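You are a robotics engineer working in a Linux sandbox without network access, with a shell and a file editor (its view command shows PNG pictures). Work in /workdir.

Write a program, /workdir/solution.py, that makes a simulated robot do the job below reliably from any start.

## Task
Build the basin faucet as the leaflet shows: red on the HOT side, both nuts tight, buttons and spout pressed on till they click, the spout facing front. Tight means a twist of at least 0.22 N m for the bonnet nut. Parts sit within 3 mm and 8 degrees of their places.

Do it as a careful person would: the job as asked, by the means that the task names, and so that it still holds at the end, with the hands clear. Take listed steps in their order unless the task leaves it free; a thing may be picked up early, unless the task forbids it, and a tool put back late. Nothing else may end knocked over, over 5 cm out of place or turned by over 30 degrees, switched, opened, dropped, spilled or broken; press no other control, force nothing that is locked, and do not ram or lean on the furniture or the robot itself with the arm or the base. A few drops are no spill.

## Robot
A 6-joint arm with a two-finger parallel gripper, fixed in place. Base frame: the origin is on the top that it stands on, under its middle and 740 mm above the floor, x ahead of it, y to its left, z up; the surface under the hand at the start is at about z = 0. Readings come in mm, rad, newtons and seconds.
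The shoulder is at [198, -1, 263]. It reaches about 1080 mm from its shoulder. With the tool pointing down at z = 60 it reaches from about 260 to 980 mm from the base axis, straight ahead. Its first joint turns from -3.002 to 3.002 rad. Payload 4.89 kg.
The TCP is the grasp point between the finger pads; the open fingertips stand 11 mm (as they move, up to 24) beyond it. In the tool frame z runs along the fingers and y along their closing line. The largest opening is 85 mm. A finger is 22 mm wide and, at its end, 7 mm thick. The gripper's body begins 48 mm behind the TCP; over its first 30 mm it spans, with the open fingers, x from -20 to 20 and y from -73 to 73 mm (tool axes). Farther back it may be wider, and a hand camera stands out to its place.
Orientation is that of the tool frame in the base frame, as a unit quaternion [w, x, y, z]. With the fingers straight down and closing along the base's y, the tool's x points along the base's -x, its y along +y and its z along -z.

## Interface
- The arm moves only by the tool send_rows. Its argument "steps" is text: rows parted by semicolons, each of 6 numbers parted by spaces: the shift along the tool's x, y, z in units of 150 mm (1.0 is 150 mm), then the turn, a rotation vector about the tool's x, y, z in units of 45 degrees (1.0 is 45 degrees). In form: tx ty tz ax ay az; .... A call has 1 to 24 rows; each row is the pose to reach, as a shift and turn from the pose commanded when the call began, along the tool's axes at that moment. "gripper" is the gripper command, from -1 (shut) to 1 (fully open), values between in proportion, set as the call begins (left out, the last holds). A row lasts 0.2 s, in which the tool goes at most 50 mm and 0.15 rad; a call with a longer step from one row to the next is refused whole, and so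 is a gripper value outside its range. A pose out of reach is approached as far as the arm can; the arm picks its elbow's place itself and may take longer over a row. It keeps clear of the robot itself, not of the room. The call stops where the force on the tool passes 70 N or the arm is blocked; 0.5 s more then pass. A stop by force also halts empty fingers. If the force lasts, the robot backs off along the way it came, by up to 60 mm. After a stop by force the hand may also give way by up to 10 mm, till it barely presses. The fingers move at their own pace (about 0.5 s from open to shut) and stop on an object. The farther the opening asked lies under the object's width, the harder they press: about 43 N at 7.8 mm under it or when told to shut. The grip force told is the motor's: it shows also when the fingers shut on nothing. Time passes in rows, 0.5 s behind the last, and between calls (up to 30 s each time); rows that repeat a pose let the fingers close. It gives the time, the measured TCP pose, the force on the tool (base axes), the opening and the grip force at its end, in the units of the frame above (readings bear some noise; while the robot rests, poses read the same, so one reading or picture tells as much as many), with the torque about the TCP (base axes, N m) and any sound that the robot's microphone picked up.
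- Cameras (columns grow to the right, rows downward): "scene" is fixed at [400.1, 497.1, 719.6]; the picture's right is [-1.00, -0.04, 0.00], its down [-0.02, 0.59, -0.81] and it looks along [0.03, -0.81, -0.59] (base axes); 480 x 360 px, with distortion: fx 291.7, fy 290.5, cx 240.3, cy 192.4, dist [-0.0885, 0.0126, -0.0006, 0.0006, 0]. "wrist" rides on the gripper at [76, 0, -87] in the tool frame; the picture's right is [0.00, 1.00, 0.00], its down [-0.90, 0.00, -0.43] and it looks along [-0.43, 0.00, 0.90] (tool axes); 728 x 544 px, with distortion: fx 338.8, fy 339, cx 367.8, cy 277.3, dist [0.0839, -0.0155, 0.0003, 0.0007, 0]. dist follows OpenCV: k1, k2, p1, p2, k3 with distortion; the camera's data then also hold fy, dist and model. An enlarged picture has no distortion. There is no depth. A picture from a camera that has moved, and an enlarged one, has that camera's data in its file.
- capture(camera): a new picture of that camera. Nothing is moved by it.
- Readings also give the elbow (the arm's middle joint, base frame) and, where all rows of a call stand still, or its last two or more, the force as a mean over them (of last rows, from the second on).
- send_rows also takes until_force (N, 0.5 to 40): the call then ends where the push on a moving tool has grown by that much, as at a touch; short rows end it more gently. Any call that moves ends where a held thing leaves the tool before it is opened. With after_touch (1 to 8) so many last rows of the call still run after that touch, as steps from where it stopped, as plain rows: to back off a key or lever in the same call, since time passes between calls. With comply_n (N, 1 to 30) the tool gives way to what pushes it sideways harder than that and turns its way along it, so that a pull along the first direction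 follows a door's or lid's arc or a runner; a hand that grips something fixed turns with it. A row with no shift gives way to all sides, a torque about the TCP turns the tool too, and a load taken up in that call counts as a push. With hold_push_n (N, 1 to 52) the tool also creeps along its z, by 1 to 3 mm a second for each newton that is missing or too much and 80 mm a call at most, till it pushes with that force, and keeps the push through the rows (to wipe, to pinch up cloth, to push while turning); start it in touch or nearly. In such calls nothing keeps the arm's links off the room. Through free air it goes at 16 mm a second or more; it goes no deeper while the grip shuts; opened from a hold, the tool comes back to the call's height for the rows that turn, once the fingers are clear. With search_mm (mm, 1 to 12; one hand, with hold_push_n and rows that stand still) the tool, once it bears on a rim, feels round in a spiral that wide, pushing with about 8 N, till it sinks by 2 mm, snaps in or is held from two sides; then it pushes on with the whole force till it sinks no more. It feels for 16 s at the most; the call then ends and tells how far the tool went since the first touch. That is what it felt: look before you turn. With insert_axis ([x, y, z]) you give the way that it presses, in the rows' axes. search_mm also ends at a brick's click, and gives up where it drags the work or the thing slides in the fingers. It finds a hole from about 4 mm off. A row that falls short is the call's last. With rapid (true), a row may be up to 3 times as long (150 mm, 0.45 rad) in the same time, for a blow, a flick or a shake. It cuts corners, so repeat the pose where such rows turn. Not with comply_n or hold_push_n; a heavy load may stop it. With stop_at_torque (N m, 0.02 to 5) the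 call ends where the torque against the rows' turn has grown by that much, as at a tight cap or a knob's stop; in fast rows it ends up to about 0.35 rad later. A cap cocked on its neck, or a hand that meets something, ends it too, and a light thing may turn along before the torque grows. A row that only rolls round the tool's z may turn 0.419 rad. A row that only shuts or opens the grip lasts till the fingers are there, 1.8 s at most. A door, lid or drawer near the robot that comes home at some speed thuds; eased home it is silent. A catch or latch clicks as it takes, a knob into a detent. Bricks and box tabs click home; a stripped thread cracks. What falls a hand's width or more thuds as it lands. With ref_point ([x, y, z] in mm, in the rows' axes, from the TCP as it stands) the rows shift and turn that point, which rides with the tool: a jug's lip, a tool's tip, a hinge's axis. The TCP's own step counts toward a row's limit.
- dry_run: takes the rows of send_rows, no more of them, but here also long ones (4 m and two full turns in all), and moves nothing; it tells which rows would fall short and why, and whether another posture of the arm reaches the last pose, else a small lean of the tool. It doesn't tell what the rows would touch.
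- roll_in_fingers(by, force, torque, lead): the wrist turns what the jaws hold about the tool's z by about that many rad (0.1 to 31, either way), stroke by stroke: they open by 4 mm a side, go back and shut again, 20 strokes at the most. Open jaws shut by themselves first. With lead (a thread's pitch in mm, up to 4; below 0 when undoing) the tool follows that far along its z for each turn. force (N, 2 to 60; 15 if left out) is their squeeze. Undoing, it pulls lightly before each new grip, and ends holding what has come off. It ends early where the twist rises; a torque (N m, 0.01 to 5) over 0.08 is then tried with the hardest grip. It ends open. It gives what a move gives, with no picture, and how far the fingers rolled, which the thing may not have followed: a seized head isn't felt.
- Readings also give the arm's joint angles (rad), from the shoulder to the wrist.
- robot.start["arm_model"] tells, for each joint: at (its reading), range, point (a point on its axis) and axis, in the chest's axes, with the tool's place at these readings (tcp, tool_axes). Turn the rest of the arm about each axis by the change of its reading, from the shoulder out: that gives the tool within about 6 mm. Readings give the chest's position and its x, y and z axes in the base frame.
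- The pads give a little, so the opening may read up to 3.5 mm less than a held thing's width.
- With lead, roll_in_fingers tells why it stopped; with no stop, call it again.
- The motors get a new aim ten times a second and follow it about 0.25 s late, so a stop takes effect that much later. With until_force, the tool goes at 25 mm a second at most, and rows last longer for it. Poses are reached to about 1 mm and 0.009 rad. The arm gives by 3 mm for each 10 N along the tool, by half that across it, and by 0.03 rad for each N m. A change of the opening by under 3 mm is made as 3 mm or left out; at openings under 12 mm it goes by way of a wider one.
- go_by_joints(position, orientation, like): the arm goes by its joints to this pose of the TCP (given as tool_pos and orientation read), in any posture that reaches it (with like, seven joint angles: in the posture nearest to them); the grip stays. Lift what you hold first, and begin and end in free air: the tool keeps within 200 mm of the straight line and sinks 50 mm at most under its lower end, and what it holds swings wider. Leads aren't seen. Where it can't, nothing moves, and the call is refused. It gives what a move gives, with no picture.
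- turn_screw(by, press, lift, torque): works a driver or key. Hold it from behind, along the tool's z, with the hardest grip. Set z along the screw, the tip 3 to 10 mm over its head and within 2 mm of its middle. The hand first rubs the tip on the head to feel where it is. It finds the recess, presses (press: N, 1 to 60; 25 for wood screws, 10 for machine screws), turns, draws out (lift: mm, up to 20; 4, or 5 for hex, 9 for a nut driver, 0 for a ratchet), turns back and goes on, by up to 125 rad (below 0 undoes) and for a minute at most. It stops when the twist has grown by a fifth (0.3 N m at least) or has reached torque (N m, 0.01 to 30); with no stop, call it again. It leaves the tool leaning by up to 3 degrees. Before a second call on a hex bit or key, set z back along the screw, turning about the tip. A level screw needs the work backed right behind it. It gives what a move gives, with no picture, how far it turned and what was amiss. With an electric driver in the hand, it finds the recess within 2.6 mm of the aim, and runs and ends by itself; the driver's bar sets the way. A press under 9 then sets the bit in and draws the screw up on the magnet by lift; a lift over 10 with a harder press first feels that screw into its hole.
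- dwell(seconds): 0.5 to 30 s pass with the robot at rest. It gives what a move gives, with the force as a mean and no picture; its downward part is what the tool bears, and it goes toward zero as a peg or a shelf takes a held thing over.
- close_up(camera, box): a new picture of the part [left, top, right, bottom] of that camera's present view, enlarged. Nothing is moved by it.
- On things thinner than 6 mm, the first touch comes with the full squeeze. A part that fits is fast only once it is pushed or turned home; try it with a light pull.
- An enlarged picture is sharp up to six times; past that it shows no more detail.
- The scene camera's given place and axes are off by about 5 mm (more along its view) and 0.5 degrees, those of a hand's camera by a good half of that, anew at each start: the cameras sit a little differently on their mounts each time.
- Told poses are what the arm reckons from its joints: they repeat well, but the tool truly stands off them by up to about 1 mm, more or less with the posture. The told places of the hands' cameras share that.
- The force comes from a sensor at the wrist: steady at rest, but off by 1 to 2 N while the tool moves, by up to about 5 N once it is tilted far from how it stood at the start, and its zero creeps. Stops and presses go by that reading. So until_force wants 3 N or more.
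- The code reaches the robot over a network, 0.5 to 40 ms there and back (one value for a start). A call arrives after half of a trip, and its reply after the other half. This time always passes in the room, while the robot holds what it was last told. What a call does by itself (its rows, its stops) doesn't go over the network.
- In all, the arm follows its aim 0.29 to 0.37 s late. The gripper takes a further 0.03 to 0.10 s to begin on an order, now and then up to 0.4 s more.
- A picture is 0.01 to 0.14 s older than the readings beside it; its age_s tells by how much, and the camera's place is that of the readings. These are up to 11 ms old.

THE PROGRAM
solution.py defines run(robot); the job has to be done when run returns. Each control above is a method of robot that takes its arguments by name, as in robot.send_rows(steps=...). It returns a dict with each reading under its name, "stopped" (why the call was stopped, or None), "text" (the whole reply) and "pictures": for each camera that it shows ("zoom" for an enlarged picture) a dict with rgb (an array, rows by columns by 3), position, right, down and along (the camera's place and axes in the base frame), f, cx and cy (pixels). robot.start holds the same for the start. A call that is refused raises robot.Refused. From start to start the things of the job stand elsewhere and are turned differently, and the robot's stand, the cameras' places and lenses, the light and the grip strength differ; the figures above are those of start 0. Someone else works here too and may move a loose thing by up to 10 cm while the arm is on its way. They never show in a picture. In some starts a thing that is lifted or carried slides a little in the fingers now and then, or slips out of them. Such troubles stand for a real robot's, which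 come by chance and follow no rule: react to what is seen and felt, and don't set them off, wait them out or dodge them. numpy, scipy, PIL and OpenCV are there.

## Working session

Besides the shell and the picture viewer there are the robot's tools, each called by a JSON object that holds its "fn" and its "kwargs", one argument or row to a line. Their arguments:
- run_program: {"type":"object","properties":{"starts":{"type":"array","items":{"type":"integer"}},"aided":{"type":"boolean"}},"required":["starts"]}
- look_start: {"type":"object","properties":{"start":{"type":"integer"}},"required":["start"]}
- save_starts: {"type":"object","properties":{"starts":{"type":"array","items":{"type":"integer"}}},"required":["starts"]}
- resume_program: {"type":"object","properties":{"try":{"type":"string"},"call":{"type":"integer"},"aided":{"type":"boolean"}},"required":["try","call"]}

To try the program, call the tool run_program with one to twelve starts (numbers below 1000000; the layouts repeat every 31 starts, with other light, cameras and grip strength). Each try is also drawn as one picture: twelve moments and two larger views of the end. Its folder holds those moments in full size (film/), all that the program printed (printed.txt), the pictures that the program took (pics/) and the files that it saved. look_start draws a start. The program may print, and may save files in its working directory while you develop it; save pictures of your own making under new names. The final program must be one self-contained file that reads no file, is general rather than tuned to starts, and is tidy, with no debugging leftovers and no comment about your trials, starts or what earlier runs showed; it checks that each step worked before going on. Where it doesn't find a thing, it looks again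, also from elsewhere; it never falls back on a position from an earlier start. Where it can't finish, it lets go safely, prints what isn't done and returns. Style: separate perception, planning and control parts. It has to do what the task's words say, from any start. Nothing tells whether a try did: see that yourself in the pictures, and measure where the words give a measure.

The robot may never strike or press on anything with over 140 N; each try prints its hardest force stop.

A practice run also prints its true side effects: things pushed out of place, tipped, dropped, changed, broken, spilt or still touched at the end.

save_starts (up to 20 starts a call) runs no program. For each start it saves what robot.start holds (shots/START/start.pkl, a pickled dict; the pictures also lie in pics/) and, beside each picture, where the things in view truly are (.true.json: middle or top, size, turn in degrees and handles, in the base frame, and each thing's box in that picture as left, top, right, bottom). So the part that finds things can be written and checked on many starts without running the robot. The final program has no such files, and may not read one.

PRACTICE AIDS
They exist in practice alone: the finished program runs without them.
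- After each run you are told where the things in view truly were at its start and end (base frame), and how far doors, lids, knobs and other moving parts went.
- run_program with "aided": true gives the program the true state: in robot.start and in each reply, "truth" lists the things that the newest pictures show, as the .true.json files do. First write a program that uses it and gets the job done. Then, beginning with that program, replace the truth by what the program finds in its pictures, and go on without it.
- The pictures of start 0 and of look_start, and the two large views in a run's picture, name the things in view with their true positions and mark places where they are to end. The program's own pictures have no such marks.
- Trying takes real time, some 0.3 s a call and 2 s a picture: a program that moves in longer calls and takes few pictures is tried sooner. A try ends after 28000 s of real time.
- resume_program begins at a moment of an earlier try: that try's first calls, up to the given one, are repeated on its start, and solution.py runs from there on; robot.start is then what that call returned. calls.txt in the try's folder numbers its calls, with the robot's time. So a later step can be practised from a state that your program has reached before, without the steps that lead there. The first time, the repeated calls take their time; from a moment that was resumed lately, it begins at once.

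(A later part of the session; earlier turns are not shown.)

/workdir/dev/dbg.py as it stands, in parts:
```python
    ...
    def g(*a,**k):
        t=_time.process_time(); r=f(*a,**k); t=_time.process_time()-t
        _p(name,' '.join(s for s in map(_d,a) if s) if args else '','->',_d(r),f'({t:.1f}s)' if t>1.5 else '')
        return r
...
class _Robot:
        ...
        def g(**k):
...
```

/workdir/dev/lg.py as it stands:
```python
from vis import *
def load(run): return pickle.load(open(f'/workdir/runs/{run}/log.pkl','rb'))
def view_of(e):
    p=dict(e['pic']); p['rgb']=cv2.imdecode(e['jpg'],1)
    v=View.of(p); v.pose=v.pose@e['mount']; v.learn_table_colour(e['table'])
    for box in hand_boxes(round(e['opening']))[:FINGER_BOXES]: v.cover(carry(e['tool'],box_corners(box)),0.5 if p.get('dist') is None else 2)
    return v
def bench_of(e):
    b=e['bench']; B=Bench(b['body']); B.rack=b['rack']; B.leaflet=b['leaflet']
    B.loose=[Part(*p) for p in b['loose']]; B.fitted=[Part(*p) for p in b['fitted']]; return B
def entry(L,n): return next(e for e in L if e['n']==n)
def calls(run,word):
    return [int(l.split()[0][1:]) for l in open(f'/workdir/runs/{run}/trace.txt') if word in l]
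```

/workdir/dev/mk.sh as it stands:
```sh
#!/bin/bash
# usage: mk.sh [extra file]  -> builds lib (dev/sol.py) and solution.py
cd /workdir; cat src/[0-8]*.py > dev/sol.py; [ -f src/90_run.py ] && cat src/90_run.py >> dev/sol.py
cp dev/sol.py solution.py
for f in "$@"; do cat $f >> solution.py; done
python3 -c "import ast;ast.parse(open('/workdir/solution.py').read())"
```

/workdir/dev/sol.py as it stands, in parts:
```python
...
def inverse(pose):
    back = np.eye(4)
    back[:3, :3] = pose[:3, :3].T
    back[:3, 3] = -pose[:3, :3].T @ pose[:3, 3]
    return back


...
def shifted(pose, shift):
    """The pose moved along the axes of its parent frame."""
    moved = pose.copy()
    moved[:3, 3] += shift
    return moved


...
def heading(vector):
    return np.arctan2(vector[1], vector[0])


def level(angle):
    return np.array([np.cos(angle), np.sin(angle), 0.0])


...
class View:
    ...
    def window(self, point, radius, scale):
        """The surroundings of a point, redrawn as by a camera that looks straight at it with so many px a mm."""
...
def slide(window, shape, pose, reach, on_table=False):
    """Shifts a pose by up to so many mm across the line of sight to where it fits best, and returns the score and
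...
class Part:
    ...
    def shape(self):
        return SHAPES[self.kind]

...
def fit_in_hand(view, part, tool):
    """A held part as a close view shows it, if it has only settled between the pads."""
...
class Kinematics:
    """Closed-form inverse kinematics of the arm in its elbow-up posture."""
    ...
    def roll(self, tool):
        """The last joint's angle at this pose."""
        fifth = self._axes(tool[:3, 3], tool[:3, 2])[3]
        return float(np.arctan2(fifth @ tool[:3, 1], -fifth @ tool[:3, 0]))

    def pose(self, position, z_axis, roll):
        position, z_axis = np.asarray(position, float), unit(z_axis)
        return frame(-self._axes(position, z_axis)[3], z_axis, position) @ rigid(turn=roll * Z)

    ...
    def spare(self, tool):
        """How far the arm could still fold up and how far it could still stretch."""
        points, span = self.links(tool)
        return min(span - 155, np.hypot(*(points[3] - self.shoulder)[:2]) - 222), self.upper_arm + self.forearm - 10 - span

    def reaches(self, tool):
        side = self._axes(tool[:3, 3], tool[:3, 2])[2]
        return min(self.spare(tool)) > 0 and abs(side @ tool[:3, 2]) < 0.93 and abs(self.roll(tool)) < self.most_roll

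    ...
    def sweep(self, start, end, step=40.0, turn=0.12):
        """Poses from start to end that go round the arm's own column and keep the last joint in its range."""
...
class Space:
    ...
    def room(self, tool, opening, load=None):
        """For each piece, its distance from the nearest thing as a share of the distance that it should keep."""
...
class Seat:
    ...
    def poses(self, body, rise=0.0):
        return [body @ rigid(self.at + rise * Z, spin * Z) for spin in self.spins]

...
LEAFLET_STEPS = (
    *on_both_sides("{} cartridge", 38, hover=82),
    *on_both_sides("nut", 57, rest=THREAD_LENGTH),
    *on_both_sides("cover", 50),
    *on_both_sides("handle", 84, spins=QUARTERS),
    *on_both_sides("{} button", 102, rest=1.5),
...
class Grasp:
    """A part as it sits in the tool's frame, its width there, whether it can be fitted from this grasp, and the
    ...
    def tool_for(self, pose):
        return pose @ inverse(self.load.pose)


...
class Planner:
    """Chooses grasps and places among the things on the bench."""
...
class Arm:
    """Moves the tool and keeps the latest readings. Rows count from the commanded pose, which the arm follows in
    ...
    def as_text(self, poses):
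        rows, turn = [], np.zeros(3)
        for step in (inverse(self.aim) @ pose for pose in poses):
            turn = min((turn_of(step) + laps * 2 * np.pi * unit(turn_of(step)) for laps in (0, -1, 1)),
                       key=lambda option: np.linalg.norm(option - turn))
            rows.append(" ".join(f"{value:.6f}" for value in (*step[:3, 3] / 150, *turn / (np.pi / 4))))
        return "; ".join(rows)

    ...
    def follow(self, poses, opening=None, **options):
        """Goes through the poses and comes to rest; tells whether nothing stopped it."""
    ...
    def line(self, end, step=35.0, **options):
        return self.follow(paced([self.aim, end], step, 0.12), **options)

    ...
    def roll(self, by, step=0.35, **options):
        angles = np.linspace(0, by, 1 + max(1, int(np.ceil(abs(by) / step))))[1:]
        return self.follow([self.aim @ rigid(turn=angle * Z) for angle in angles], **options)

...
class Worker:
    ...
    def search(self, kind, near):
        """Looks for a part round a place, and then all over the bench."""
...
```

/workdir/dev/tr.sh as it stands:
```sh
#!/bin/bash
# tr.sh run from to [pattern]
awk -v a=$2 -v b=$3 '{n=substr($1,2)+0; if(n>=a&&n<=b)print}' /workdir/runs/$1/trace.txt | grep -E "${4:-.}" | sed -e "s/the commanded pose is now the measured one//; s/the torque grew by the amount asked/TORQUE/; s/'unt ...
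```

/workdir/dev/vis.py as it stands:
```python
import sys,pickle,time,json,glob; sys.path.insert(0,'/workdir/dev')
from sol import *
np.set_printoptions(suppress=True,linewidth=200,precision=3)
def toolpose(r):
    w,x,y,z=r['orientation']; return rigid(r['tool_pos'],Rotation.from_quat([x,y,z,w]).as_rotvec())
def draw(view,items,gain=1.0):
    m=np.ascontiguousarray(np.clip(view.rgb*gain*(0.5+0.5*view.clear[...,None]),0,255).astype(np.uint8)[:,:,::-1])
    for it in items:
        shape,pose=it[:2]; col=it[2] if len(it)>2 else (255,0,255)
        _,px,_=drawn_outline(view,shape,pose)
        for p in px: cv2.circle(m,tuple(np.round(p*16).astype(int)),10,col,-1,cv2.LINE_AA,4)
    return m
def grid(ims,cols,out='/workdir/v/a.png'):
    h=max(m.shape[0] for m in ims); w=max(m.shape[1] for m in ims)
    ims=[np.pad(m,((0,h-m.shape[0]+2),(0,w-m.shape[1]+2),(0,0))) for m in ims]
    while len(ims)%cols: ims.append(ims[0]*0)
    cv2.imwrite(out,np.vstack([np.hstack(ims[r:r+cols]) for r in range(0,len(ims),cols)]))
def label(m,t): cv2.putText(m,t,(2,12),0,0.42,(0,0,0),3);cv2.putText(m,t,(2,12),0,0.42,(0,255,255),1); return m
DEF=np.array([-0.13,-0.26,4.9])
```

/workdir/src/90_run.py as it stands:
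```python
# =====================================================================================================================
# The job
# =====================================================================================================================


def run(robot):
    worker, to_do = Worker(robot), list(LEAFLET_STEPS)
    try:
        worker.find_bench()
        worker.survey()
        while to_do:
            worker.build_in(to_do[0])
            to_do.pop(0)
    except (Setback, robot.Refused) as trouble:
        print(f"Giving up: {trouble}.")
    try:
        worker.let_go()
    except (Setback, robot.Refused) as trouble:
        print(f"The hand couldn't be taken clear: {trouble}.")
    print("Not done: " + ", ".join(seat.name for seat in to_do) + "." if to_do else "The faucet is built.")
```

View /workdir/v/a.png

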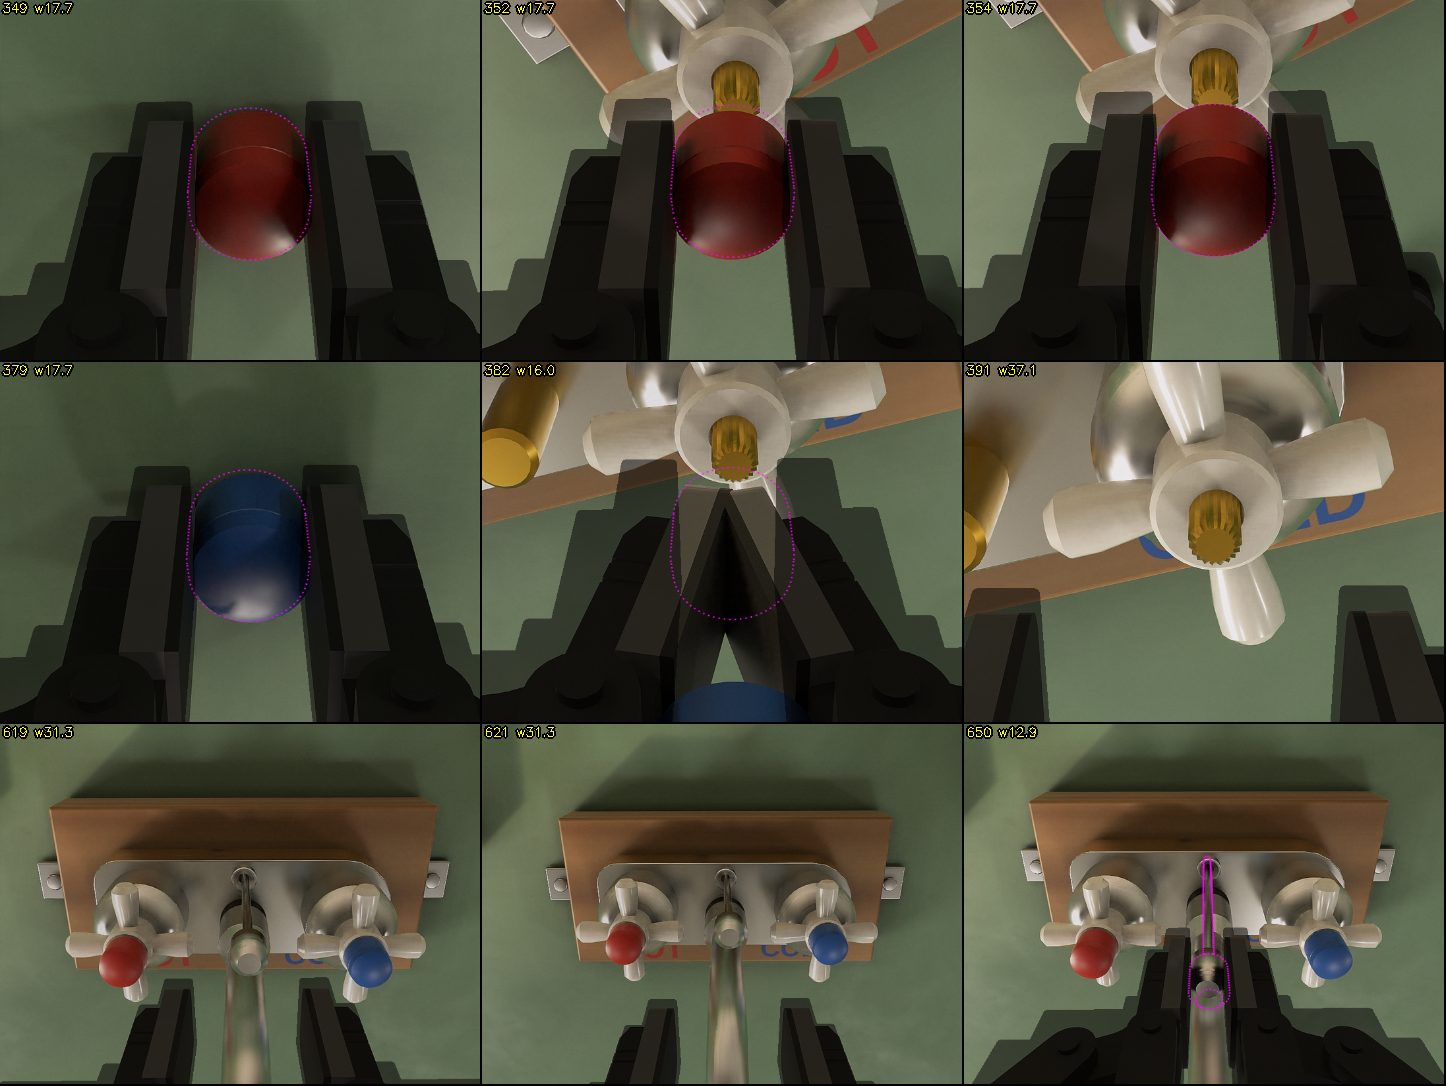

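```bash
cd /workdir; grep -H "left the tool\|thud" runs/01[5-9]*/trace.txt runs/02*/trace.txt | sed 's/runs.//; s/.trace.txt//' | cut -c1-200 | head -40; echo; for r in runs/01[78]*; do echo "$r: $(grep -E 'measure_load' $r/trace.txt | awk '{v=$NF; if ($NF ~ /s\)/) v=$(NF-1); if (v>2.5) printf "%s=%s ", $1, v}')"; done
```

```text
018_start26:[659 1045s]    send 24 {'until_force': 5} [  0.8  15.1 207.9] j6 0.648 F [0.6, 0.4, 1.5] Mz 0.07 w 0.0 g 27.8 heard: thud | stopped in row 14: the held thing left the tool; the commanded p
018_start3:[256 402s]    send 13  [358.4 109.2  83.4] j6 -2.819 F [0.5, -0.5, 0.0] Mz 0.0 w 0.0 g 31.3 stopped in row 8: the held thing left the tool; the commanded pose is now the measured one
018_start3:[256 402s] SETBACK the arm stopped on its way (stopped in row 8: the held thing left the tool; the commanded pose is now the measured one)
024_start7:[141 230s]    send 7  [ -1.   -5.4 114.4] j6 1.274 F [0.6, 0.0, 0.0] Mz 0.0 w 22.4 g 0.1 stopped in row 4: the held thing left the tool; the commanded pose is now the measured one
024_start7:[141 230s] SETBACK the arm stopped on its way (stopped in row 4: the held thing left the tool; the commanded pose is now the measured one)
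024_start7:<run_path>.Setback: the arm stopped on its way (stopped in row 4: the held thing left the tool; the commanded pose is now the measured one)
025_start7:[54 111s]    send 10  [ -0.5  -7.3 109. ] j6 1.532 F [0.8, 0.5, -0.2] Mz -0.01 w 19.5 g 0.1 stopped in row 5: the held thing left the tool; the commanded pose is now the measured one
026_start27:[101 152s]    send 4  [ 0.3 -6.  97.1] j6 -1.161 F [-0.7, 0.1, 0.8] Mz 0.02 w 24.0 g 3.6 stopped in row 4: the held thing left the tool; the commanded pose is now the measured one

runs/017_start1: 
runs/017_start10: [340=3.74 [390=4.57 
runs/017_start18: [205=3.35 [524=2.84 
runs/017_start7: [412=3.21 
runs/018_start0: 
runs/018_start13: 
runs/018_start14: 
runs/018_start15: 
runs/018_start16: 
runs/018_start2: [72=27.14 [74=2.76 [122=7.40 [432=8.42 
runs/018_start26: [95=2.64 [98=7.99 [352=9.24 [424=8.46 [511=42.00 [537=12.27 [588=2.59 [613=3.45 [650=46.51 [654=49.74 
runs/018_start27: [58=5.51 
runs/018_start28: 
runs/018_start3: 
runs/018_start4: [312=7.83 [434=3.43 
runs/018_start6: [252=4.89 [289=8.37 
```

```bash
cd /workdir; for a in "018_start2 62 76" "018_start2 116 124" "018_start2 426 434" "018_start26 531 540" "018_start4 306 314" "018_start3 250 257" "018_start6 283 291"; do echo "== $a"; W=190 dev/tr.sh $a | grep -E "truth|fit_|measure|g: -1.0|pinch" ; done
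```

```text
== 018_start2 62 76
[62 112s] truth [('tridge', (-79.4, -240.5), 0.0, 0, -163.0)]
[65 115s] truth [('tridge', (-79.4, -240.5), 0.0, 0, -163.0)]
[68 120s] send 1 {g: -1.0} [ -79.6 -239.4 56.2] j6 0.768 F [0.0, 0.4, 0.0] Mz 0.01 w 16.8 g 44.3 
[69 120s] truth [('tridge', (-79.4, -240.5), 0.0, 0, -163.0)]
[69 120s] fit_in_hand -> blue cartridge@[ -79.9 -239.6 0.2] lean0.1 q0.90 
[69 120s] measure_load -> 0.77 
[72 126s] truth [('tridge', (49.5, -9.4), 60.0, 21, 167.0)]
[72 126s] fit_in_hand -> blue cartridge@[50.5 -0.1 82.3] lean1.1 q0.44 
[72 126s] fit_slipped -> blue cartridge@[50. -6. 80.5] lean13.1 q0.63 
[72 126s] measure_load -> 27.14 
[74 128s] truth [('tridge', (51.5, -6.4), 62.0, 10, 166.0)]
[74 128s] fit_in_hand -> blue cartridge@[52.1 0.4 83. ] lean1.2 q0.60 
[74 128s] measure_load -> 2.76 
== 018_start2 116 124
[118 237s] send 1 {g: -1.0} [ 3.4 -173.6 34.6] j6 -2.049 F [0.2, 0.1, 0.9] Mz 0.08 w 8.0 g 45.1 
[119 237s] fit_in_hand -> blue cartridge@[ -12.3 -107.4 9.1] lean81.1 q0.95 
[119 237s] measure_load -> 1.87 
[122 243s] truth [('tridge', (-81.4, -241.5), 19.0, 1, 152.0)]
[122 243s] fit_in_hand -> blue cartridge@[ -81.3 -241.8 20.5] lean2.6 q0.89 
[122 243s] measure_load -> 7.40 
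== 018_start2 426 434
[428 661s] send 1 {g: -1.0} [286.6 33.3 27.4] j6 0.222 F [0.1, 0.2, 0.2] Mz 0.02 w 18.0 g 44.6 
[429 661s] truth [('button', (285.5, 32.6), 0.0, 0, 175.0)]
[429 661s] fit_in_hand -> blue button@[286.2 34. 0.1] lean0.0 q0.96 
[429 661s] measure_load -> 1.14 
[432 667s] truth [('handle', (51.5, -0.4), 84.0, 0, -179.0), ('et nut', (51.5, -0.5), 57.0, 0, 159.0), ('button', (51.4, -0.4), 127.0, 0, -163.0)]
[432 667s] fit_in_hand -> blue button@[ 51.5 0.1 127.7] lean0.4 q0.67 
[432 667s] fit_slipped -> blue button@[ 51. 0.9 125.6] lean3.2 q1.00 
[432 667s] measure_load -> 8.42 
[434 669s] truth [('handle', (51.5, -0.4), 84.0, 0, -179.0), ('et nut', (51.5, -0.5), 57.0, 0, 159.0), ('button', (51.4, -2.4), 129.0, 3, -178.0)]
[434 669s] fit_in_hand -> blue button@[ 51.3 0.1 127.6] lean0.2 q1.00 
[434 669s] measure_load -> 0.44 
== 018_start26 531 540
[533 819s] send 1 {g: -1.0} [ 8.1 157.6 27.4] j6 0.12 F [-0.3, 0.1, 1.3] Mz 0.01 w 18.0 g 37.3 
[534 819s] truth [('button', (6.1, 158.3), 0.0, 0, 58.0)]
[534 819s] fit_in_hand -> blue button@[ 7.6 157.7 -0. ] lean0.0 q0.85 
[534 819s] measure_load -> 0.18 
[537 824s] truth [('tridge', (50.7, 0.5), 38.0, 0, 25.0), ('et nut', (50.7, 0.5), 57.0, 0, 162.0), ('button', (50.7, 0.5), 127.0, 0, 58.0)]
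[537 824s] fit_in_hand -> blue button@[ 51.8 0. 127.6] lean0.0 q0.58 
[537 824s] fit_slipped -> blue button@[ 51.5 0.7 127.2] lean6.5 q1.00 
[537 824s] measure_load -> 12.27 
[539 826s] truth [('tridge', (50.7, 0.5), 38.0, 0, 25.0), ('et nut', (50.7, 0.5), 57.0, 0, 162.0), ('button', (51.7, 0.5), 126.0, 7, 58.0)]
[539 826s] fit_in_hand -> blue button@[ 52.5 0.1 127. ] lean0.2 q1.00 
[539 826s] measure_load -> 0.22 
== 018_start4 306 314
[308 459s] send 1 {g: -1.0} [340.7 184.6 27. ] j6 0.03 F [0.1, 0.2, 0.3] Mz 0.0 w 17.5 g 40.2 
[309 459s] truth [('button', (339.7, 183.2), 0.0, 0, 131.0)]
[309 459s] fit_in_hand -> red button@[340.3 184.2 -0.1] lean0.0 q0.73 
[309 459s] measure_load -> 1.36 
[312 465s] truth [(' cover', (-52.5, -0.5), 50.0, 0, 68.0), ('button', (-51.5, -1.4), 127.0, 0, 176.0), ('et nut', (-52.5, -0.5), 57.0, 0, -15.0)]
[312 465s] fit_in_hand -> red button@[-51.3 -0.9 127.4] lean0.4 q0.63 
[312 465s] fit_slipped -> red button@[-52.4 0.4 125. ] lean2.7 q1.00 
[312 465s] measure_load -> 7.83 
== 018_start3 250 257
[250 392s] truth [(' cover', (303.0, -77.3), 0.0, 0, 175.0)]
[253 398s] send 1 {g: -1.0} [302.7 -74.7 26.7] j6 -2.934 F [0.0, -0.6, 0.1] Mz -0.01 w 44.8 g 40.4 
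[254 398s] truth [(' cover', (303.0, -77.3), 0.0, 0, 175.0)]
[254 398s] fit_in_hand -> cover@[302.6 -77.1 0.8] lean0.5 q0.57 
[254 398s] measure_load -> 0.48 
== 018_start6 283 291
[285 421s] send 1 {g: -1.0} [224.2 115.7 28.1] j6 -1.508 F [-0.4, 0.2, 1.2] Mz 0.02 w 17.6 g 44.2 
[286 421s] truth [('button', (222.8, 115.8), 0.0, 0, -176.0)]
[286 421s] fit_in_hand -> red button@[223.5 115.2 -0.1] lean0.0 q0.85 
[286 421s] measure_load -> 0.41 
[289 427s] truth [('handle', (-52.9, 0.3), 84.0, 0, 180.0), ('et nut', (-52.9, 0.3), 57.0, 0, -164.0), ('button', (-52.9, 2.4), 126.0, 1, -132.0)]
[289 427s] fit_in_hand -> red button@[-52.7 1.4 126.1] lean0.5 q0.65 
[289 427s] fit_slipped -> red button@[-53.4 0. 123.8] lean3.5 q1.00 
[289 427s] measure_load -> 8.37 
[291 428s] truth [('handle', (-52.9, 0.3), 84.0, 0, 180.0), ('et nut', (-52.9, 0.3), 57.0, 0, -164.0), ('button', (-51.9, 3.4), 128.0, 3, -132.0)]
[291 428s] fit_in_hand -> red button@[-52.1 1.3 126.2] lean0.3 q1.00 
[291 428s] measure_load -> 0.08 
```

```bash
cd /workdir/dev; cat > t8.py <<'EOF'
from lg import *
import os
rows=[]
for run in sys.argv[1:]:
    L=load(run); ref=None; prev=None
    for e in L:
        if not e['load']: ref=None; continue
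        if e['pic'].get('dist') is not None and 0: continue
        kind,lp=e['load']; v=view_of(e); tool=e['tool']
        exp=Part(kind,tool@lp); s=fit_in_hand(v,exp,tool)
        like=slide(v.window(s.middle,s.shape.radius+6,3.0),s.shape,s.pose,0.4)[0]
        mv=inverse(tool)[:3,:3]@(s.middle-exp.middle)
        first=ref is None
        if first: ref=(s.score,like,e['opening'])
        print(f"{run[:3]}_{run[9:]:3s}{e['n']:4d} {kind:15s} {'*' if first else ' '} q{s.score:.2f} like{like:.2f} mv{mv[:2].round(1)} dw{e['opening']-ref[2]:.1f} rq{s.score/ref[0]:.2f} rl{like/ref[1]:.2f}")
EOF
cd /workdir; dev/mk.sh; cd dev; python t8.py $(cd ../runs; ls -d 017_* 018_*) > /tmp/t8.txt; grep -vc '\*' /tmp/t8.txt; python - <<'EOF'
import re,numpy as np,collections
D=collections.defaultdict(list)
for l in open('/tmp/t8.txt'):
    m=re.search(r'^(\S+ *\d+) (.{15}) (.) q(\S+) like(\S+) mv\[ *(\S+) +(\S+) *\] dw(\S+) rq(\S+) rl(\S+)',l)
    if not m: print('?',l); continue
    k=m[2].split()[-1]; v=list(map(float,m.groups()[3:]))
    D[k,m[3]].append(v)
    if m[3]==' ' and (np.hypot(v[2],v[3])>0.7 or abs(v[4])>0.55 or v[5]<0.75 or v[6]<0.7): print(l.rstrip())
for k,v in sorted(D.items()):
    v=np.array(v); print(k,len(v),'q',np.percentile(v[:,0],[0,10,50]).round(2),'like',np.percentile(v[:,1],[0,10,50]).round(2),'mv',np.percentile(np.hypot(v[:,2],v[:,3]),[50,90]).round(2))
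EOF
```

```text
236
017_1   250 cover             q0.79 like0.37 mv[0.3 0. ] dw0.0 rq0.91 rl0.66
017_10  211 cover             q0.81 like0.32 mv[-0.1 -0.1] dw0.0 rq1.15 rl0.67
017_10  238 cover             q0.77 like0.14 mv[-0.2  0.1] dw0.0 rq0.96 rl0.30
017_10  316 blue button       q0.75 like0.76 mv[0.8 0. ] dw0.0 rq1.06 rl0.99
017_10  340 seal              q0.56 like0.45 mv[ 0.3 -0.1] dw0.0 rq0.82 rl0.67
017_10  390 spout             q0.66 like0.54 mv[ 2.3 -0.3] dw0.0 rq1.41 rl1.26
017_18  316 cover             q0.46 like0.08 mv[ 0.2 -0.4] dw0.0 rq0.61 rl0.13
017_18  334 cover             q0.55 like0.14 mv[-0.  -0.2] dw0.0 rq0.88 rl0.27
017_18  355 cover             q0.65 like0.23 mv[-0.  -0.2] dw0.0 rq0.75 rl0.39
017_7   240 cover             q0.81 like0.35 mv[-0.1  0.6] dw0.0 rq0.92 rl0.68
017_7   258 cover             q0.88 like0.15 mv[-0.3 -0. ] dw0.0 rq0.94 rl0.26
017_7   278 handle            q0.63 like0.70 mv[ 0.9 -0.1] dw0.0 rq0.88 rl0.97
017_7   412 spout             q0.70 like0.60 mv[ 0.9 -0.1] dw0.0 rq1.32 rl1.26
018_0   234 cover             q0.89 like0.12 mv[ 0.4 -0.3] dw0.0 rq0.96 rl0.20
018_0   273 handle            q0.25 like0.09 mv[1.1 0.3] dw-19.2 rq0.39 rl0.13
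018_13  238 cover             q0.68 like0.23 mv[-0.  -0.1] dw0.0 rq0.82 rl0.53
018_13  256 cover             q0.80 like0.31 mv[0.2 0.2] dw0.0 rq0.95 rl0.56
018_14  228 cover             q0.96 like0.29 mv[-0.3  0.2] dw0.0 rq1.03 rl0.58
018_2    54 blue cartridge    q0.90 like0.78 mv[0.5 0.5] dw0.0 rq1.00 rl1.00
018_2    72 blue cartridge    q0.44 like0.15 mv[-0.5 -0. ] dw-8.8 rq0.48 rl0.21
018_2    74 blue cartridge    q0.60 like0.32 mv[ 0.3 -0.5] dw-8.8 rq0.66 rl0.44
018_2   231 nut               q0.54 like0.75 mv[-0.5 -0.2] dw-0.5 rq0.65 rl0.91
018_2   350 cover             q0.91 like0.29 mv[ 0.1 -0.1] dw0.0 rq1.01 rl0.62
018_2   386 handle            q0.67 like0.68 mv[-0.6  0.4] dw0.0 rq0.95 rl0.92
018_2   432 blue button       q0.67 like0.68 mv[ 0.3 -0.1] dw-0.5 rq0.70 rl1.11
018_26   98 blue cartridge    q0.61 like0.60 mv[ 0.5 -0.2] dw0.0 rq0.67 rl0.84
018_26  352 red button        q0.67 like0.56 mv[-0.9 -0.2] dw0.0 rq0.99 rl0.74
018_26  382 blue button       q0.43 like0.00 mv[-1.9 -0.4] dw-1.7 rq0.66 rl0.00
018_26  424 blue button       q0.57 like0.72 mv[-1.   0.1] dw0.0 rq1.03 rl1.21
018_26  511 blue button       q0.68 like0.65 mv[-0.7  0.1] dw0.0 rq0.94 rl1.18
018_26  537 blue button       q0.58 like0.72 mv[-0.1  0.2] dw0.0 rq0.68 rl1.05
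018_26  613 rod               q0.86 like0.66 mv[-1.3 -0.3] dw0.0 rq1.41 rl1.49
018_26  654 rod               q0.53 like0.58 mv[-3.  -0.3] dw0.0 rq1.19 rl1.29
018_26  656 rod               q0.64 like0.57 mv[ 0.2 -0.3] dw-8.8 rq1.44 rl1.27
018_27   58 blue cartridge    q0.65 like0.42 mv[ 1.4 -0.1] dw0.0 rq0.74 rl0.54
018_27  224 cover             q0.88 like0.21 mv[-0.5 -0.2] dw0.0 rq1.08 rl0.59
018_28  594 nut               q0.61 like0.76 mv[-0.7  0. ] dw0.0 rq0.71 rl0.97
018_28  733 nut               q0.82 like0.78 mv[-0.7  0.5] dw0.0 rq0.93 rl0.97
018_28 1031 nut               q0.79 like0.77 mv[ 0.6 -0.5] dw0.0 rq1.06 rl1.02
018_28 1048 nut               q0.61 like0.72 mv[-0.3 -0.1] dw0.0 rq0.74 rl0.96
018_3   234 cover             q0.53 like0.22 mv[-0.2  0. ] dw0.0 rq0.79 rl0.46
018_4   312 red button        q0.63 like0.65 mv[ 0.8 -0.3] dw0.0 rq0.87 rl0.83
018_4   413 spout             q0.60 like0.54 mv[1.5 0.3] dw0.0 rq1.07 rl1.17
018_4   437 rod               q0.81 like0.75 mv[-0.8 -0.2] dw0.0 rq1.18 rl1.53
018_6   252 handle            q0.58 like0.64 mv[ 0.8 -0.2] dw0.0 rq0.87 rl0.92
('button', ' ') 30 q [0.43 0.57 0.72] like [0.   0.53 0.66] mv [0.36 0.86]
('button', '*') 24 q [0.52 0.57 0.72] like [0.5  0.56 0.66] mv [0.6  1.25]
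('cartridge', ' ') 57 q [0.44 0.8  0.9 ] like [0.15 0.6  0.74] mv [0.3  0.59]
('cartridge', '*') 56 q [0.62 0.86 0.89] like [0.46 0.63 0.7 ] mv [0.42 0.8 ]
('cover', ' ') 32 q [0.46 0.58 0.8 ] like [0.08 0.14 0.32] mv [0.28 0.5 ]
('cover', '*') 28 q [0.55 0.66 0.83] like [0.28 0.35 0.48] mv [0.62 1.14]
('handle', ' ') 23 q [0.25 0.54 0.6 ] like [0.09 0.6  0.65] mv [0.4 0.8]
('handle', '*') 23 q [0.49 0.57 0.67] like [0.34 0.55 0.69] mv [0.92 1.3 ]
('nut', ' ') 65 q [0.48 0.58 0.8 ] like [0.62 0.72 0.77] mv [0.3  0.54]
('nut', '*') 65 q [0.52 0.62 0.86] like [0.69 0.75 0.79] mv [0.58 0.91]
('rod', ' ') 10 q [0.53 0.61 0.81] like [0.51 0.56 0.68] mv [0.43 1.5 ]
('rod', '*') 9 q [0.44 0.46 0.61] like [0.39 0.42 0.46] mv [0.71 1.1 ]
('seal', ' ') 12 q [0.56 0.62 0.76] like [0.45 0.63 0.78] mv [0.25 0.43]
('seal', '*') 12 q [0.64 0.67 0.8 ] like [0.6  0.65 0.76] mv [0.41 0.84]
('spout', ' ') 7 q [0.58 0.59 0.62] like [0.53 0.53 0.54] mv [0.5  1.85]
('spout', '*') 7 q [0.47 0.51 0.56] like [0.42 0.43 0.46] mv [0.36 1.05]
```

```bash
cd /workdir; cat src/20_view.py; W=200 dev/tr.sh 018_start0 264 280 | grep -v bench
```

```text
# =====================================================================================================================
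# Perception: pictures
# =====================================================================================================================

DIRECTIONS = 12


@dataclass
class View:
    """A picture with its camera. The pose's axes are the picture's right, its down and the line of sight."""
    rgb: np.ndarray
    pose: np.ndarray
    focal: np.ndarray
    centre: np.ndarray
    distortion: np.ndarray = None
    table_colour: np.ndarray = None
    clear: np.ndarray = None

    @classmethod
    def of(cls, picture):
        axes = Rotation.from_matrix(np.column_stack([picture["right"], picture["down"], picture["along"]]))
        return cls(np.asarray(picture["rgb"], np.float32), rigid(picture["position"], axes.as_rotvec()),
                   np.array([picture["f"], picture.get("fy", picture["f"])]), np.array([picture["cx"], picture["cy"]]),
                   picture.get("dist"), clear=np.ones(picture["rgb"].shape[:2], np.float32))

    @property
    def eye(self):
        return self.pose[:3, 3]

    def project(self, points, camera=None):
        camera = self.pose if camera is None else camera
        local = (np.asarray(points, float) - camera[:3, 3]) @ camera[:3, :3]
        flat = local[..., :2] / np.maximum(local[..., 2:], 1e-3)
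        if self.distortion is not None:
            k1, k2, p1, p2, k3 = self.distortion
            x, y = np.clip(flat[..., 0], -2, 2), np.clip(flat[..., 1], -2, 2)
            r2 = np.minimum(x * x + y * y, 2.4)
            flat = flat * (1 + r2 * (k1 + r2 * (k2 + r2 * k3)))[..., None] + np.stack(
                [2 * p1 * x * y + p2 * (r2 + 2 * x * x), 2 * p2 * x * y + p1 * (r2 + 2 * y * y)], -1)
        return np.clip(flat * self.focal + self.centre, -1e4, 1e4)

    def rays(self, pixels):
        pixels = np.asarray(pixels, float).reshape(-1, 2)
        flat = (pixels - self.centre) / self.focal
        if self.distortion is not None:
            flat = cv2.undistortPoints(flat[:, None], np.eye(3), np.asarray(self.distortion, float))[:, 0]
        return np.column_stack([flat, np.ones(len(flat))]) @ self.pose[:3, :3].T

    def on_level(self, pixels, height):
        """Where the rays of these pixels meet a level plane."""
        rays = self.rays(pixels)
        return self.eye + rays * ((height - self.eye[2]) / np.minimum(rays[:, 2], -1e-3))[:, None]

    def scale_at(self, point):
        """Pixels for each mm."""
        return self.focal[0] / max((point - self.eye) @ self.pose[:3, 2], 1.0)

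    def shows(self, points):
        pixels = self.project(np.reshape(points, (-1, 1, 3)))
        return sample(self.clear, pixels, cv2.BORDER_CONSTANT)[:, 0] > 0.9

    def cover(self, points, margin):
        """Marks the hull of these points, widened by so many mm, as not showing the work."""
        points = points[unit(points - self.eye) @ self.pose[:3, 2] > 0.3]
        if len(points) > 2:
            hull = cv2.convexHull(self.project(points).round().astype(np.int32))
            cv2.fillConvexPoly(self.clear, hull, 0)
            cv2.polylines(self.clear, [hull], True, 0, 1 + min(200, int(2 * margin * self.scale_at(points.mean(0)))))

    def speckle(self, points, margin):
        """Marks so many mm round each of these points as not showing the work."""
        points = points[unit(points - self.eye) @ self.pose[:3, 2] > 0.3]
        for point, pixel in zip(points, self.project(points).round().astype(int)):
            cv2.circle(self.clear, tuple(map(int, pixel)), 1 + min(200, int(margin * self.scale_at(point))), 0, -1)

    def copy(self):
        return replace(self, clear=self.clear.copy())

    def window(self, point, radius, scale):
        """The surroundings of a point, redrawn as by a camera that looks straight at it with so many px a mm."""
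        half = int(radius * scale)
        window = View(None, frame(self.pose[:3, 0], point - self.eye, self.eye),
                      np.full(2, scale * np.linalg.norm(point - self.eye)), np.full(2, float(half)),
                      table_colour=self.table_colour)
        grid = np.dstack(np.meshgrid(*[np.arange(2 * half + 1)] * 2))
        pixels = self.project(self.eye + window.rays(grid)).reshape(grid.shape)
        shrink = self.scale_at(point) / scale
        source = cv2.GaussianBlur(self.rgb, (0, 0), 0.4 * shrink) if shrink > 1.3 else self.rgb
        window.rgb = sample(source, pixels, cv2.BORDER_REPLICATE, cv2.INTER_CUBIC).clip(0, 255)
        window.clear = sample(self.clear, pixels, cv2.BORDER_CONSTANT)
        return window

    @cached_property
    def smooth(self):
        return cv2.GaussianBlur(self.rgb, (0, 0), 0.9)

    @cached_property
    def colour(self):
        """For each pixel the logarithms of red over green, of blue over green, and of green."""
        red, green, blue = cv2.split(np.log(self.smooth + 8))
        return np.dstack([red - green, blue - green, green])

    def learn_table_colour(self, otherwise):
        colours = self.colour[::3, ::3].reshape(-1, 3)
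        green = colours[(colours[:, 0] + colours[:, 1] < -0.16) & (colours[:, 0] < 0) & (np.abs(colours[:, 1] + 0.25) < 0.25)]
        self.table_colour = np.median(green, 0) if len(green) > 0.08 * len(colours) else otherwise

    @cached_property
    def materials(self):
        """For each material, how much each pixel looks like it, from 0 to 1."""
        warm, cool, light = cv2.split((self.colour - self.table_colour).astype(np.float32))
        table = ramp(warm, 0.17, 0.08) * ramp(np.abs(cool), 0.35, 0.2)
        neutral = ramp(warm, 0.05, 0.13) * ramp(warm, 0.5, 0.38) * ramp(cool, -0.12, 0.02)
        glint = ramp(self.smooth[..., 1], 205, 235)
        return {
            "any": np.ones_like(warm),
            "table": table,
            "wood": ramp(warm, 0.3, 0.42) * ramp(warm, 1.15, 0.95) * ramp(cool, 0.15, 0.03) * ramp(cool, -0.75, -0.55),
            "red": ramp(warm, 0.6, 0.95) * ramp(cool, -0.55, -0.25),
            "blue": ramp(cool, 0.35, 0.55) * ramp(warm, 0.2, 0.05),
            "brass": np.maximum(ramp(cool, -0.2, -0.5), 0.8 * glint),
            "white": neutral * ramp(light, -0.7, -0.3),
            "chrome": np.maximum(0.6, neutral) * ramp(cool, -0.6, -0.35) * ramp(warm, 1.1, 0.8) * ramp(cool, 0.6, 0.4),
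            "dark": ramp(light, -0.2, -0.8),
            "rubber": np.maximum(neutral, 0.4) * ramp(light, 0.0, -0.4) * ramp(warm, 0.6, 0.4) * ramp(np.abs(cool), 0.55, 0.35),
        }

    @cached_property
    def edges(self):
        """For each direction, how clearly each pixel lies on an edge that faces that way, from 0 to 1."""
        brightness = cv2.GaussianBlur(self.smooth.mean(2), (0, 0), 2)[..., None] + 25
        dx, dy = (cv2.Sobel(self.smooth, cv2.CV_32F, *order, scale=1 / 8) / brightness for order in ((1, 0), (0, 1)))
        dx, dy = (d - 0.5 * d.mean(2, keepdims=True) for d in (dx, dy))
        xx, xy, yy = (dx * dx).sum(2), (dx * dy).sum(2), (dy * dy).sum(2)
        facing = 0.5 * np.arctan2(2 * xy, xx - yy)
        strength = np.sqrt(np.hypot(xx - yy, 2 * xy))
        ridge = strength / (cv2.dilate(strength, np.ones((3, 3), np.uint8)) + 1e-6)
        edge = ramp(strength, 0.006, 0.035) * ramp(ridge, 0.6, 0.9) * self.clear
        facings = [(edge * ramp(np.abs(wrap(facing - k * np.pi / DIRECTIONS, np.pi)), 0.5, 0.2)).astype(np.float32)
                   for k in range(DIRECTIONS)]
        return np.stack([np.max([share * cv2.dilate(lines, np.ones((size, size), np.uint8))
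                                 for share, size in ((1.0, 1), (0.7, 3), (0.35, 5))], 0) for lines in facings])


def sample(image, pixels, border=cv2.BORDER_REPLICATE, interpolation=cv2.INTER_LINEAR):
    return cv2.remap(image, pixels.astype(np.float32), None, interpolation, borderMode=border)


[266 440s] truth [('handle', (217.8, 107.3), 0.0, 0, -95.0)]
[266 440s] pinpoint -> handle@[217.6 106.9 -0. ] lean0.0 q0.80 
[267 442s] send 2 [217.2 107.2 67.9] j6 -1.923 F [-0.1, -0.3, -0.1] Mz 0.01 w 55.6 g 0.0 
[268 444s] send 10 {uf: 6} [216.9 107.1 26.1] j6 -1.923 F [-0.1, 0.2, -0.3] Mz 0.01 w 55.6 g 0.1 
[269 446s] send 1 {g: -1.0} [216.9 107. 26.1] j6 -1.923 F [-0.1, -0.2, -0.2] Mz 0.01 w 36.9 g 42.6 
[270 446s] truth [('handle', (216.8, 107.3), -1.0, 2, -95.0)]
[270 446s] fit_in_hand -> handle@[216.7 107.1 -0. ] lean0.0 q0.63 
[270 446s] measure_load -> 1.33 
[273 451s] truth [('tridge', (52.2, -0.2), 38.0, 0, -82.0), (' cover', (52.2, -0.2), 50.0, 0, 81.0), ('et nut', (52.2, -0.2), 57.0, 0, 0.0)]
[273 451s] fit_in_hand -> handle@[ 52.7 0.2 127.2] lean0.5 q0.25 
[273 451s] fit_slipped -> handle@[ 48.7 0.3 118.2] lean21.8 q0.26 
[273 451s] measure_load -> 1.38 
[274 452s] send 2 [ 50.7 0. 152.9] j6 -1.585 F [-0.6, -0.5, -0.3] Mz -0.01 w 17.7 g 42.8 
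[274 452s] bring handle on the COLD side -> Placing(c0.3 o55 seat1 [52. 0. 84.]) 
[275 455s] send 13 {uf: 5} [ 50.9 0.7 116.6] j6 -1.585 F [-0.5, 0.0, 0.7] Mz 0.01 w 17.7 g 42.8 stopped in row 12: touch
[276 456s] send 4 {uf: 7} [ 50.9 0.6 116.6] j6 -1.585 F [-0.4, -0.6, 0.7] Mz 0.01 w 17.7 g 42.9 stopped in row 3: touch
[277 474s] send 3 {'hold_push_n': 12, 'search_mm': 2} [ 52. 3.6 116.3] j6 -1.581 F [1.6, 2.6, 7.3] Mz -0.01 w 17.7 g 42.9 the tool went since the first touch: [-1.2, -3.0, -0.1]
[278 475s] send 4 {uf: 12} [ 51.9 3.7 116.3] j6 -1.587 F [-0.2, -0.6, 0.2] Mz 0.0 w 17.7 g 43.2 stopped in row 3: touch
[279 481s] send 3 {'hold_push_n': 12, 'search_mm': 3} [ 50.4 4.4 116.3] j6 -1.564 F [-0.5, 0.5, 0.2] Mz -0.01 w 17.7 g 42.6 the tool went since the first touch: [1.8, -0.8, 0.0] | stopped in row 3: it
[280 482s] send 4 {uf: 12} [ 50.4 4.4 116.3] j6 -1.564 F [-0.2, 0.0, 0.4] Mz -0.01 w 17.7 g 42.3 stopped in row 3: touch
```

```bash
cd /workdir; W=220 dev/tr.sh 018_start28 0 200 'SETBACK|build_in|grasps|bring|inspect|search' | head -12; cd dev; cat > t9.py <<'EOF'
from lg import *
L=load('018_start28'); start=pickle.load(open(glob.glob('/workdir/shots/*/start.pkl')[0],'rb')); kin=Kinematics(start)
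e=entry(L,[e['n'] for e in L if e['load'] and e['load'][0]=='blue cartridge'][0]); b=bench_of(e); print(b.body[:3,3],np.degrees(heading(b.body[:3,0])))
P=Planner(b,kin,e['tool']); g=Grasp(Part(*e['load']),17,0,True); seat=LEAFLET_STEPS[1]
for t in seat.poses(b.body)[::2]:
    tool=g.tool_for(t); print(tool[:3,3],round(kin.roll(tool),2),np.round(kin.spare(tool)),kin.reaches(tool),P.space.room(tool,17).round(1))
print(kin.aside,kin.wrist,kin.tool,kin.upper_arm,kin.forearm,kin.shoulder)
EOF
python t9.py
```

```text
[26 62s] grasps red cartridge@[-76.3 162.7 -0.2] lean0.0 q0.56 red cartridge on the HOT side -> [Grasp(c0.3 o35 w17 fit1 tilt0 [ 0. 0. 55.54]), Grasp(c0.3 o35 w17 fit1 tilt0 [ 0. 0. 55.54]), Grasp(c0.3 o35 w17 fit1 tilt0
[37 76s] bring red cartridge on the HOT side -> Placing(c0.3 o35 seat1 [-52. -0. 38.]) 
[41 82s] inspect red cartridge on the HOT side -> red cartridge@[-51.9 -0.3 38.2] lean0.2 q0.69 
[41 82s] build_in red cartridge on the HOT side -> None (2.4s)
[44 85s] grasps blue cartridge@[-356.5 -35.5 0. ] lean0.0 q0.60 blue cartridge on the COLD side -> [Grasp(c10.0 o35 w17 fit1 tilt0 [ 0. 0. 55.54]), Grasp(c10.0 o35 w17 fit1 tilt0 [ 0. -0. 55.54]), Grasp(c10.0 o35 w17 fit
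[56 102s] bring blue cartridge on the COLD side -> Placing(c10.0 o35 seat0 [-400. -240. -0.]) 
[62 107s] grasps blue cartridge@[-400.2 -240.2 0.1] lean0.2 q0.90 blue cartridge on the COLD side -> [Grasp(c10.0 o35 w17 fit1 tilt0 [ 0. 0. 55.54]), Grasp(c10.0 o35 w17 fit1 tilt0 [ 0. -0. 55.54]), Grasp(c10.0 o35 w17 f
[74 122s] bring blue cartridge on the COLD side -> Placing(c10.0 o35 seat0 [-400. -240. -0.]) 
[80 128s] grasps blue cartridge@[-398.6 -240.4 0.1] lean0.3 q0.90 blue cartridge on the COLD side -> [Grasp(c10.0 o35 w17 fit1 tilt0 [ 0. 0. 55.54]), Grasp(c10.0 o35 w17 fit1 tilt0 [ 0. -0. 55.54]), Grasp(c10.0 o35 w17 f
[92 143s] bring blue cartridge on the COLD side -> Placing(c10.0 o35 seat0 [-400. -240. -0.]) 
[98 149s] grasps blue cartridge@[-399.9 -239.9 0. ] lean0.5 q0.90 blue cartridge on the COLD side -> [Grasp(c10.0 o35 w17 fit1 tilt0 [ 0. 0. 55.54]), Grasp(c10.0 o35 w17 fit1 tilt0 [ 0. -0. 55.54]), Grasp(c10.0 o35 w17 f
[109 164s] bring blue cartridge on the COLD side -> Placing(c10.0 o35 seat0 [-400. -240. -0.]) 
[360.556  -7.537  -0.077] -135.1766699369419
[323.541 -44.373  93.209] 1.14 [ -6. 658.] False [0.6 0.6 1.5 1.5 1.5 1.5 1.5 1.5 1.5 1.5 1.5 1.5 1.5 1.5 5. ]
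[323.67  -44.351  93.209] 0.62 [ -6. 658.] False [0.6 0.6 1.5 1.5 1.5 1.5 1.5 1.5 1.5 1.5 1.5 1.5 1.5 1.5 5. ]
[323.771 -44.267  93.209] 0.09 [ -5. 658.] False [0.6 0.6 1.5 1.5 1.5 1.5 1.5 1.5 1.5 1.5 1.5 1.5 1.5 1.5 5. ]
[323.816 -44.144  93.209] -0.43 [ -5. 657.] False [0.6 0.6 1.5 1.5 1.5 1.5 1.5 1.5 1.5 1.5 1.5 1.5 1.5 1.5 5. ]
[323.794 -44.015  93.209] -0.95 [ -5. 657.] False [0.6 0.6 1.5 1.5 1.5 1.5 1.5 1.5 1.5 1.5 1.5 1.5 1.5 1.5 5. ]
[323.71  -43.915  93.209] -1.47 [ -5. 657.] False [0.6 0.6 1.5 1.5 1.5 1.5 1.5 1.5 1.5 1.5 1.5 1.5 1.5 1.5 5. ]
[323.587 -43.87   93.209] -2.0 [ -5. 657.] False [0.6 0.6 1.5 1.5 1.5 1.5 1.5 1.5 1.5 1.5 1.5 1.5 1.5 1.5 5. ]
[323.458 -43.892  93.209] -2.52 [ -5. 657.] False [0.6 0.6 1.5 1.5 1.5 1.5 1.5 1.5 1.5 1.5 1.5 1.5 1.5 1.5 5. ]
[323.358 -43.976  93.209] -3.04 [ -6. 658.] False [0.6 0.6 1.5 1.5 1.5 1.5 1.5 1.5 1.5 1.5 1.5 1.5 1.5 1.5 5. ]
[323.313 -44.098  93.209] 2.71 [ -6. 658.] False [0.6 0.6 1.5 1.5 1.5 1.5 1.5 1.5 1.5 1.5 1.5 1.5 1.5 1.5 5. ]
[323.335 -44.227  93.209] 2.19 [ -7. 659.] False [0.6 0.6 1.5 1.5 1.5 1.5 1.5 1.5 1.5 1.5 1.5 1.5 1.5 1.5 5. ]
[323.419 -44.328  93.209] 1.66 [ -7. 659.] False [0.6 0.6 1.5 1.5 1.5 1.5 1.5 1.5 1.5 1.5 1.5 1.5 1.5 1.5 5. ]
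133.92609 100.01054999999997 242.07007407873735 425.0687066332513 392.0375073927533 [ 60.1  -0.1 262.9]
```

```bash
cd /workdir; cat > dev/q3.py <<'EOF'
def _run(robot):
    arm=Arm(robot.r); kin=arm.kinematics; out=[]
    print(np.round(robot.start['arm_model']['range'],2).tolist())
    arm.line(shifted(arm.aim,(400-arm.aim[2,3])*Z))
    for b in (-100,-90,-75,-60,-45,-30,-15,0,15,30,45,60,75,90,100):
        sh=kin.shoulder*[1,1,0]; d=level(np.radians(b))
        for roll in (0,1.57,-1.57,2.8):
            top=kin.pose(sh+450*d+400*Z,-Z,roll)
            arm.follow(kin.sweep(arm.aim,top))
            res=[]
            for z in (25,60,95,130,180,250,360):
                rs=np.arange(340,164,-8)
                poses=[kin.pose(sh+450*d+z*Z,-Z,roll)]+[kin.pose(sh+r*d+z*Z,-Z,roll) for r in rs]
                r=robot.r.dry_run(steps=arm.as_text(poses)); t=r.get('would fall short')
                out.append((b,roll,z,t))
    _pk.dump(out,open('map.pkl','wb'))
EOF
dev/mk.sh dev/dbg.py dev/q3.py
```

```text
(no output)
```

{"fn": "run_program", "kwargs": {
  "starts": [28],
  "aided": true
}}

```text
start 28: the program ran to its end; ended at 379 s after 522 calls; force stops 0; side effects: none; picture: runs/027_start28/film.png
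truly, at the start (base frame, mm): valve cartridge middle [529.0, -69.0, 37.0], turned 124.0 degrees; trim cover middle [312.0, -265.0, 17.0], turned 121.0 degrees; cross handle middle [450.0, -107.0, 9.0], turned -86.0 degrees; valve cartridge middle [588.0, 269.0, 37.0], turned 115.0 degrees; trim cover middle [316.0, 129.0, 17.0], turned -100.0 degrees; cross handle middle [238.0, -121.0, 9.0], turned 115.0 degrees; spout seal middle [679.0, 352.0, 5.0], turned -100.0 degrees; lift rod middle [586.0, 106.0, 63.0], turned -123.0 degrees; bonnet nut middle [447.0, 171.0, 7.0], turned -72.0 degrees; bonnet nut middle [475.0, 293.0, 7.0], turned -119.0 degrees; index button middle [405.0, -229.0, 8.0], turned -37.0 degrees; swan spout middle [592.0, 38.0, 98.0], turned 57.0 degrees; leaflet middle [577.0, -243.0, 133.0], turned -135.0 degrees
truly, at the end (base frame, mm): valve cartridge middle [529.0, -69.0, 37.0], turned 124.0 degrees; trim cover middle [312.0, -265.0, 17.0], turned 121.0 degrees; cross handle middle [450.0, -107.0, 9.0], turned -86.0 degrees; valve cartridge middle [588.0, 269.0, 37.0], turned 115.0 degrees; trim cover middle [316.0, 129.0, 17.0], turned -100.0 degrees; cross handle middle [238.0, -121.0, 9.0], turned 115.0 degrees; spout seal middle [679.0, 352.0, 5.0], turned -100.0 degrees; lift rod middle [586.0, 106.0, 63.0], turned -123.0 degrees; bonnet nut middle [447.0, 171.0, 7.0], turned -72.0 degrees; index button middle [269.0, -187.0, 8.0], turned -162.0 degrees; bonnet nut middle [475.0, 293.0, 7.0], turned -119.0 degrees; index button middle [405.0, -229.0, 8.0], turned -37.0 degrees; swan spout middle [592.0, 38.0, 98.0], turned 57.0 degrees
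[[-2.97, 2.97], [-1.66, 1.95], [0.0, 0.0], [0.03, 2.86], [-1.15, 4.76], [-2.97, 2.97], [-3.05, 3.05]]
```

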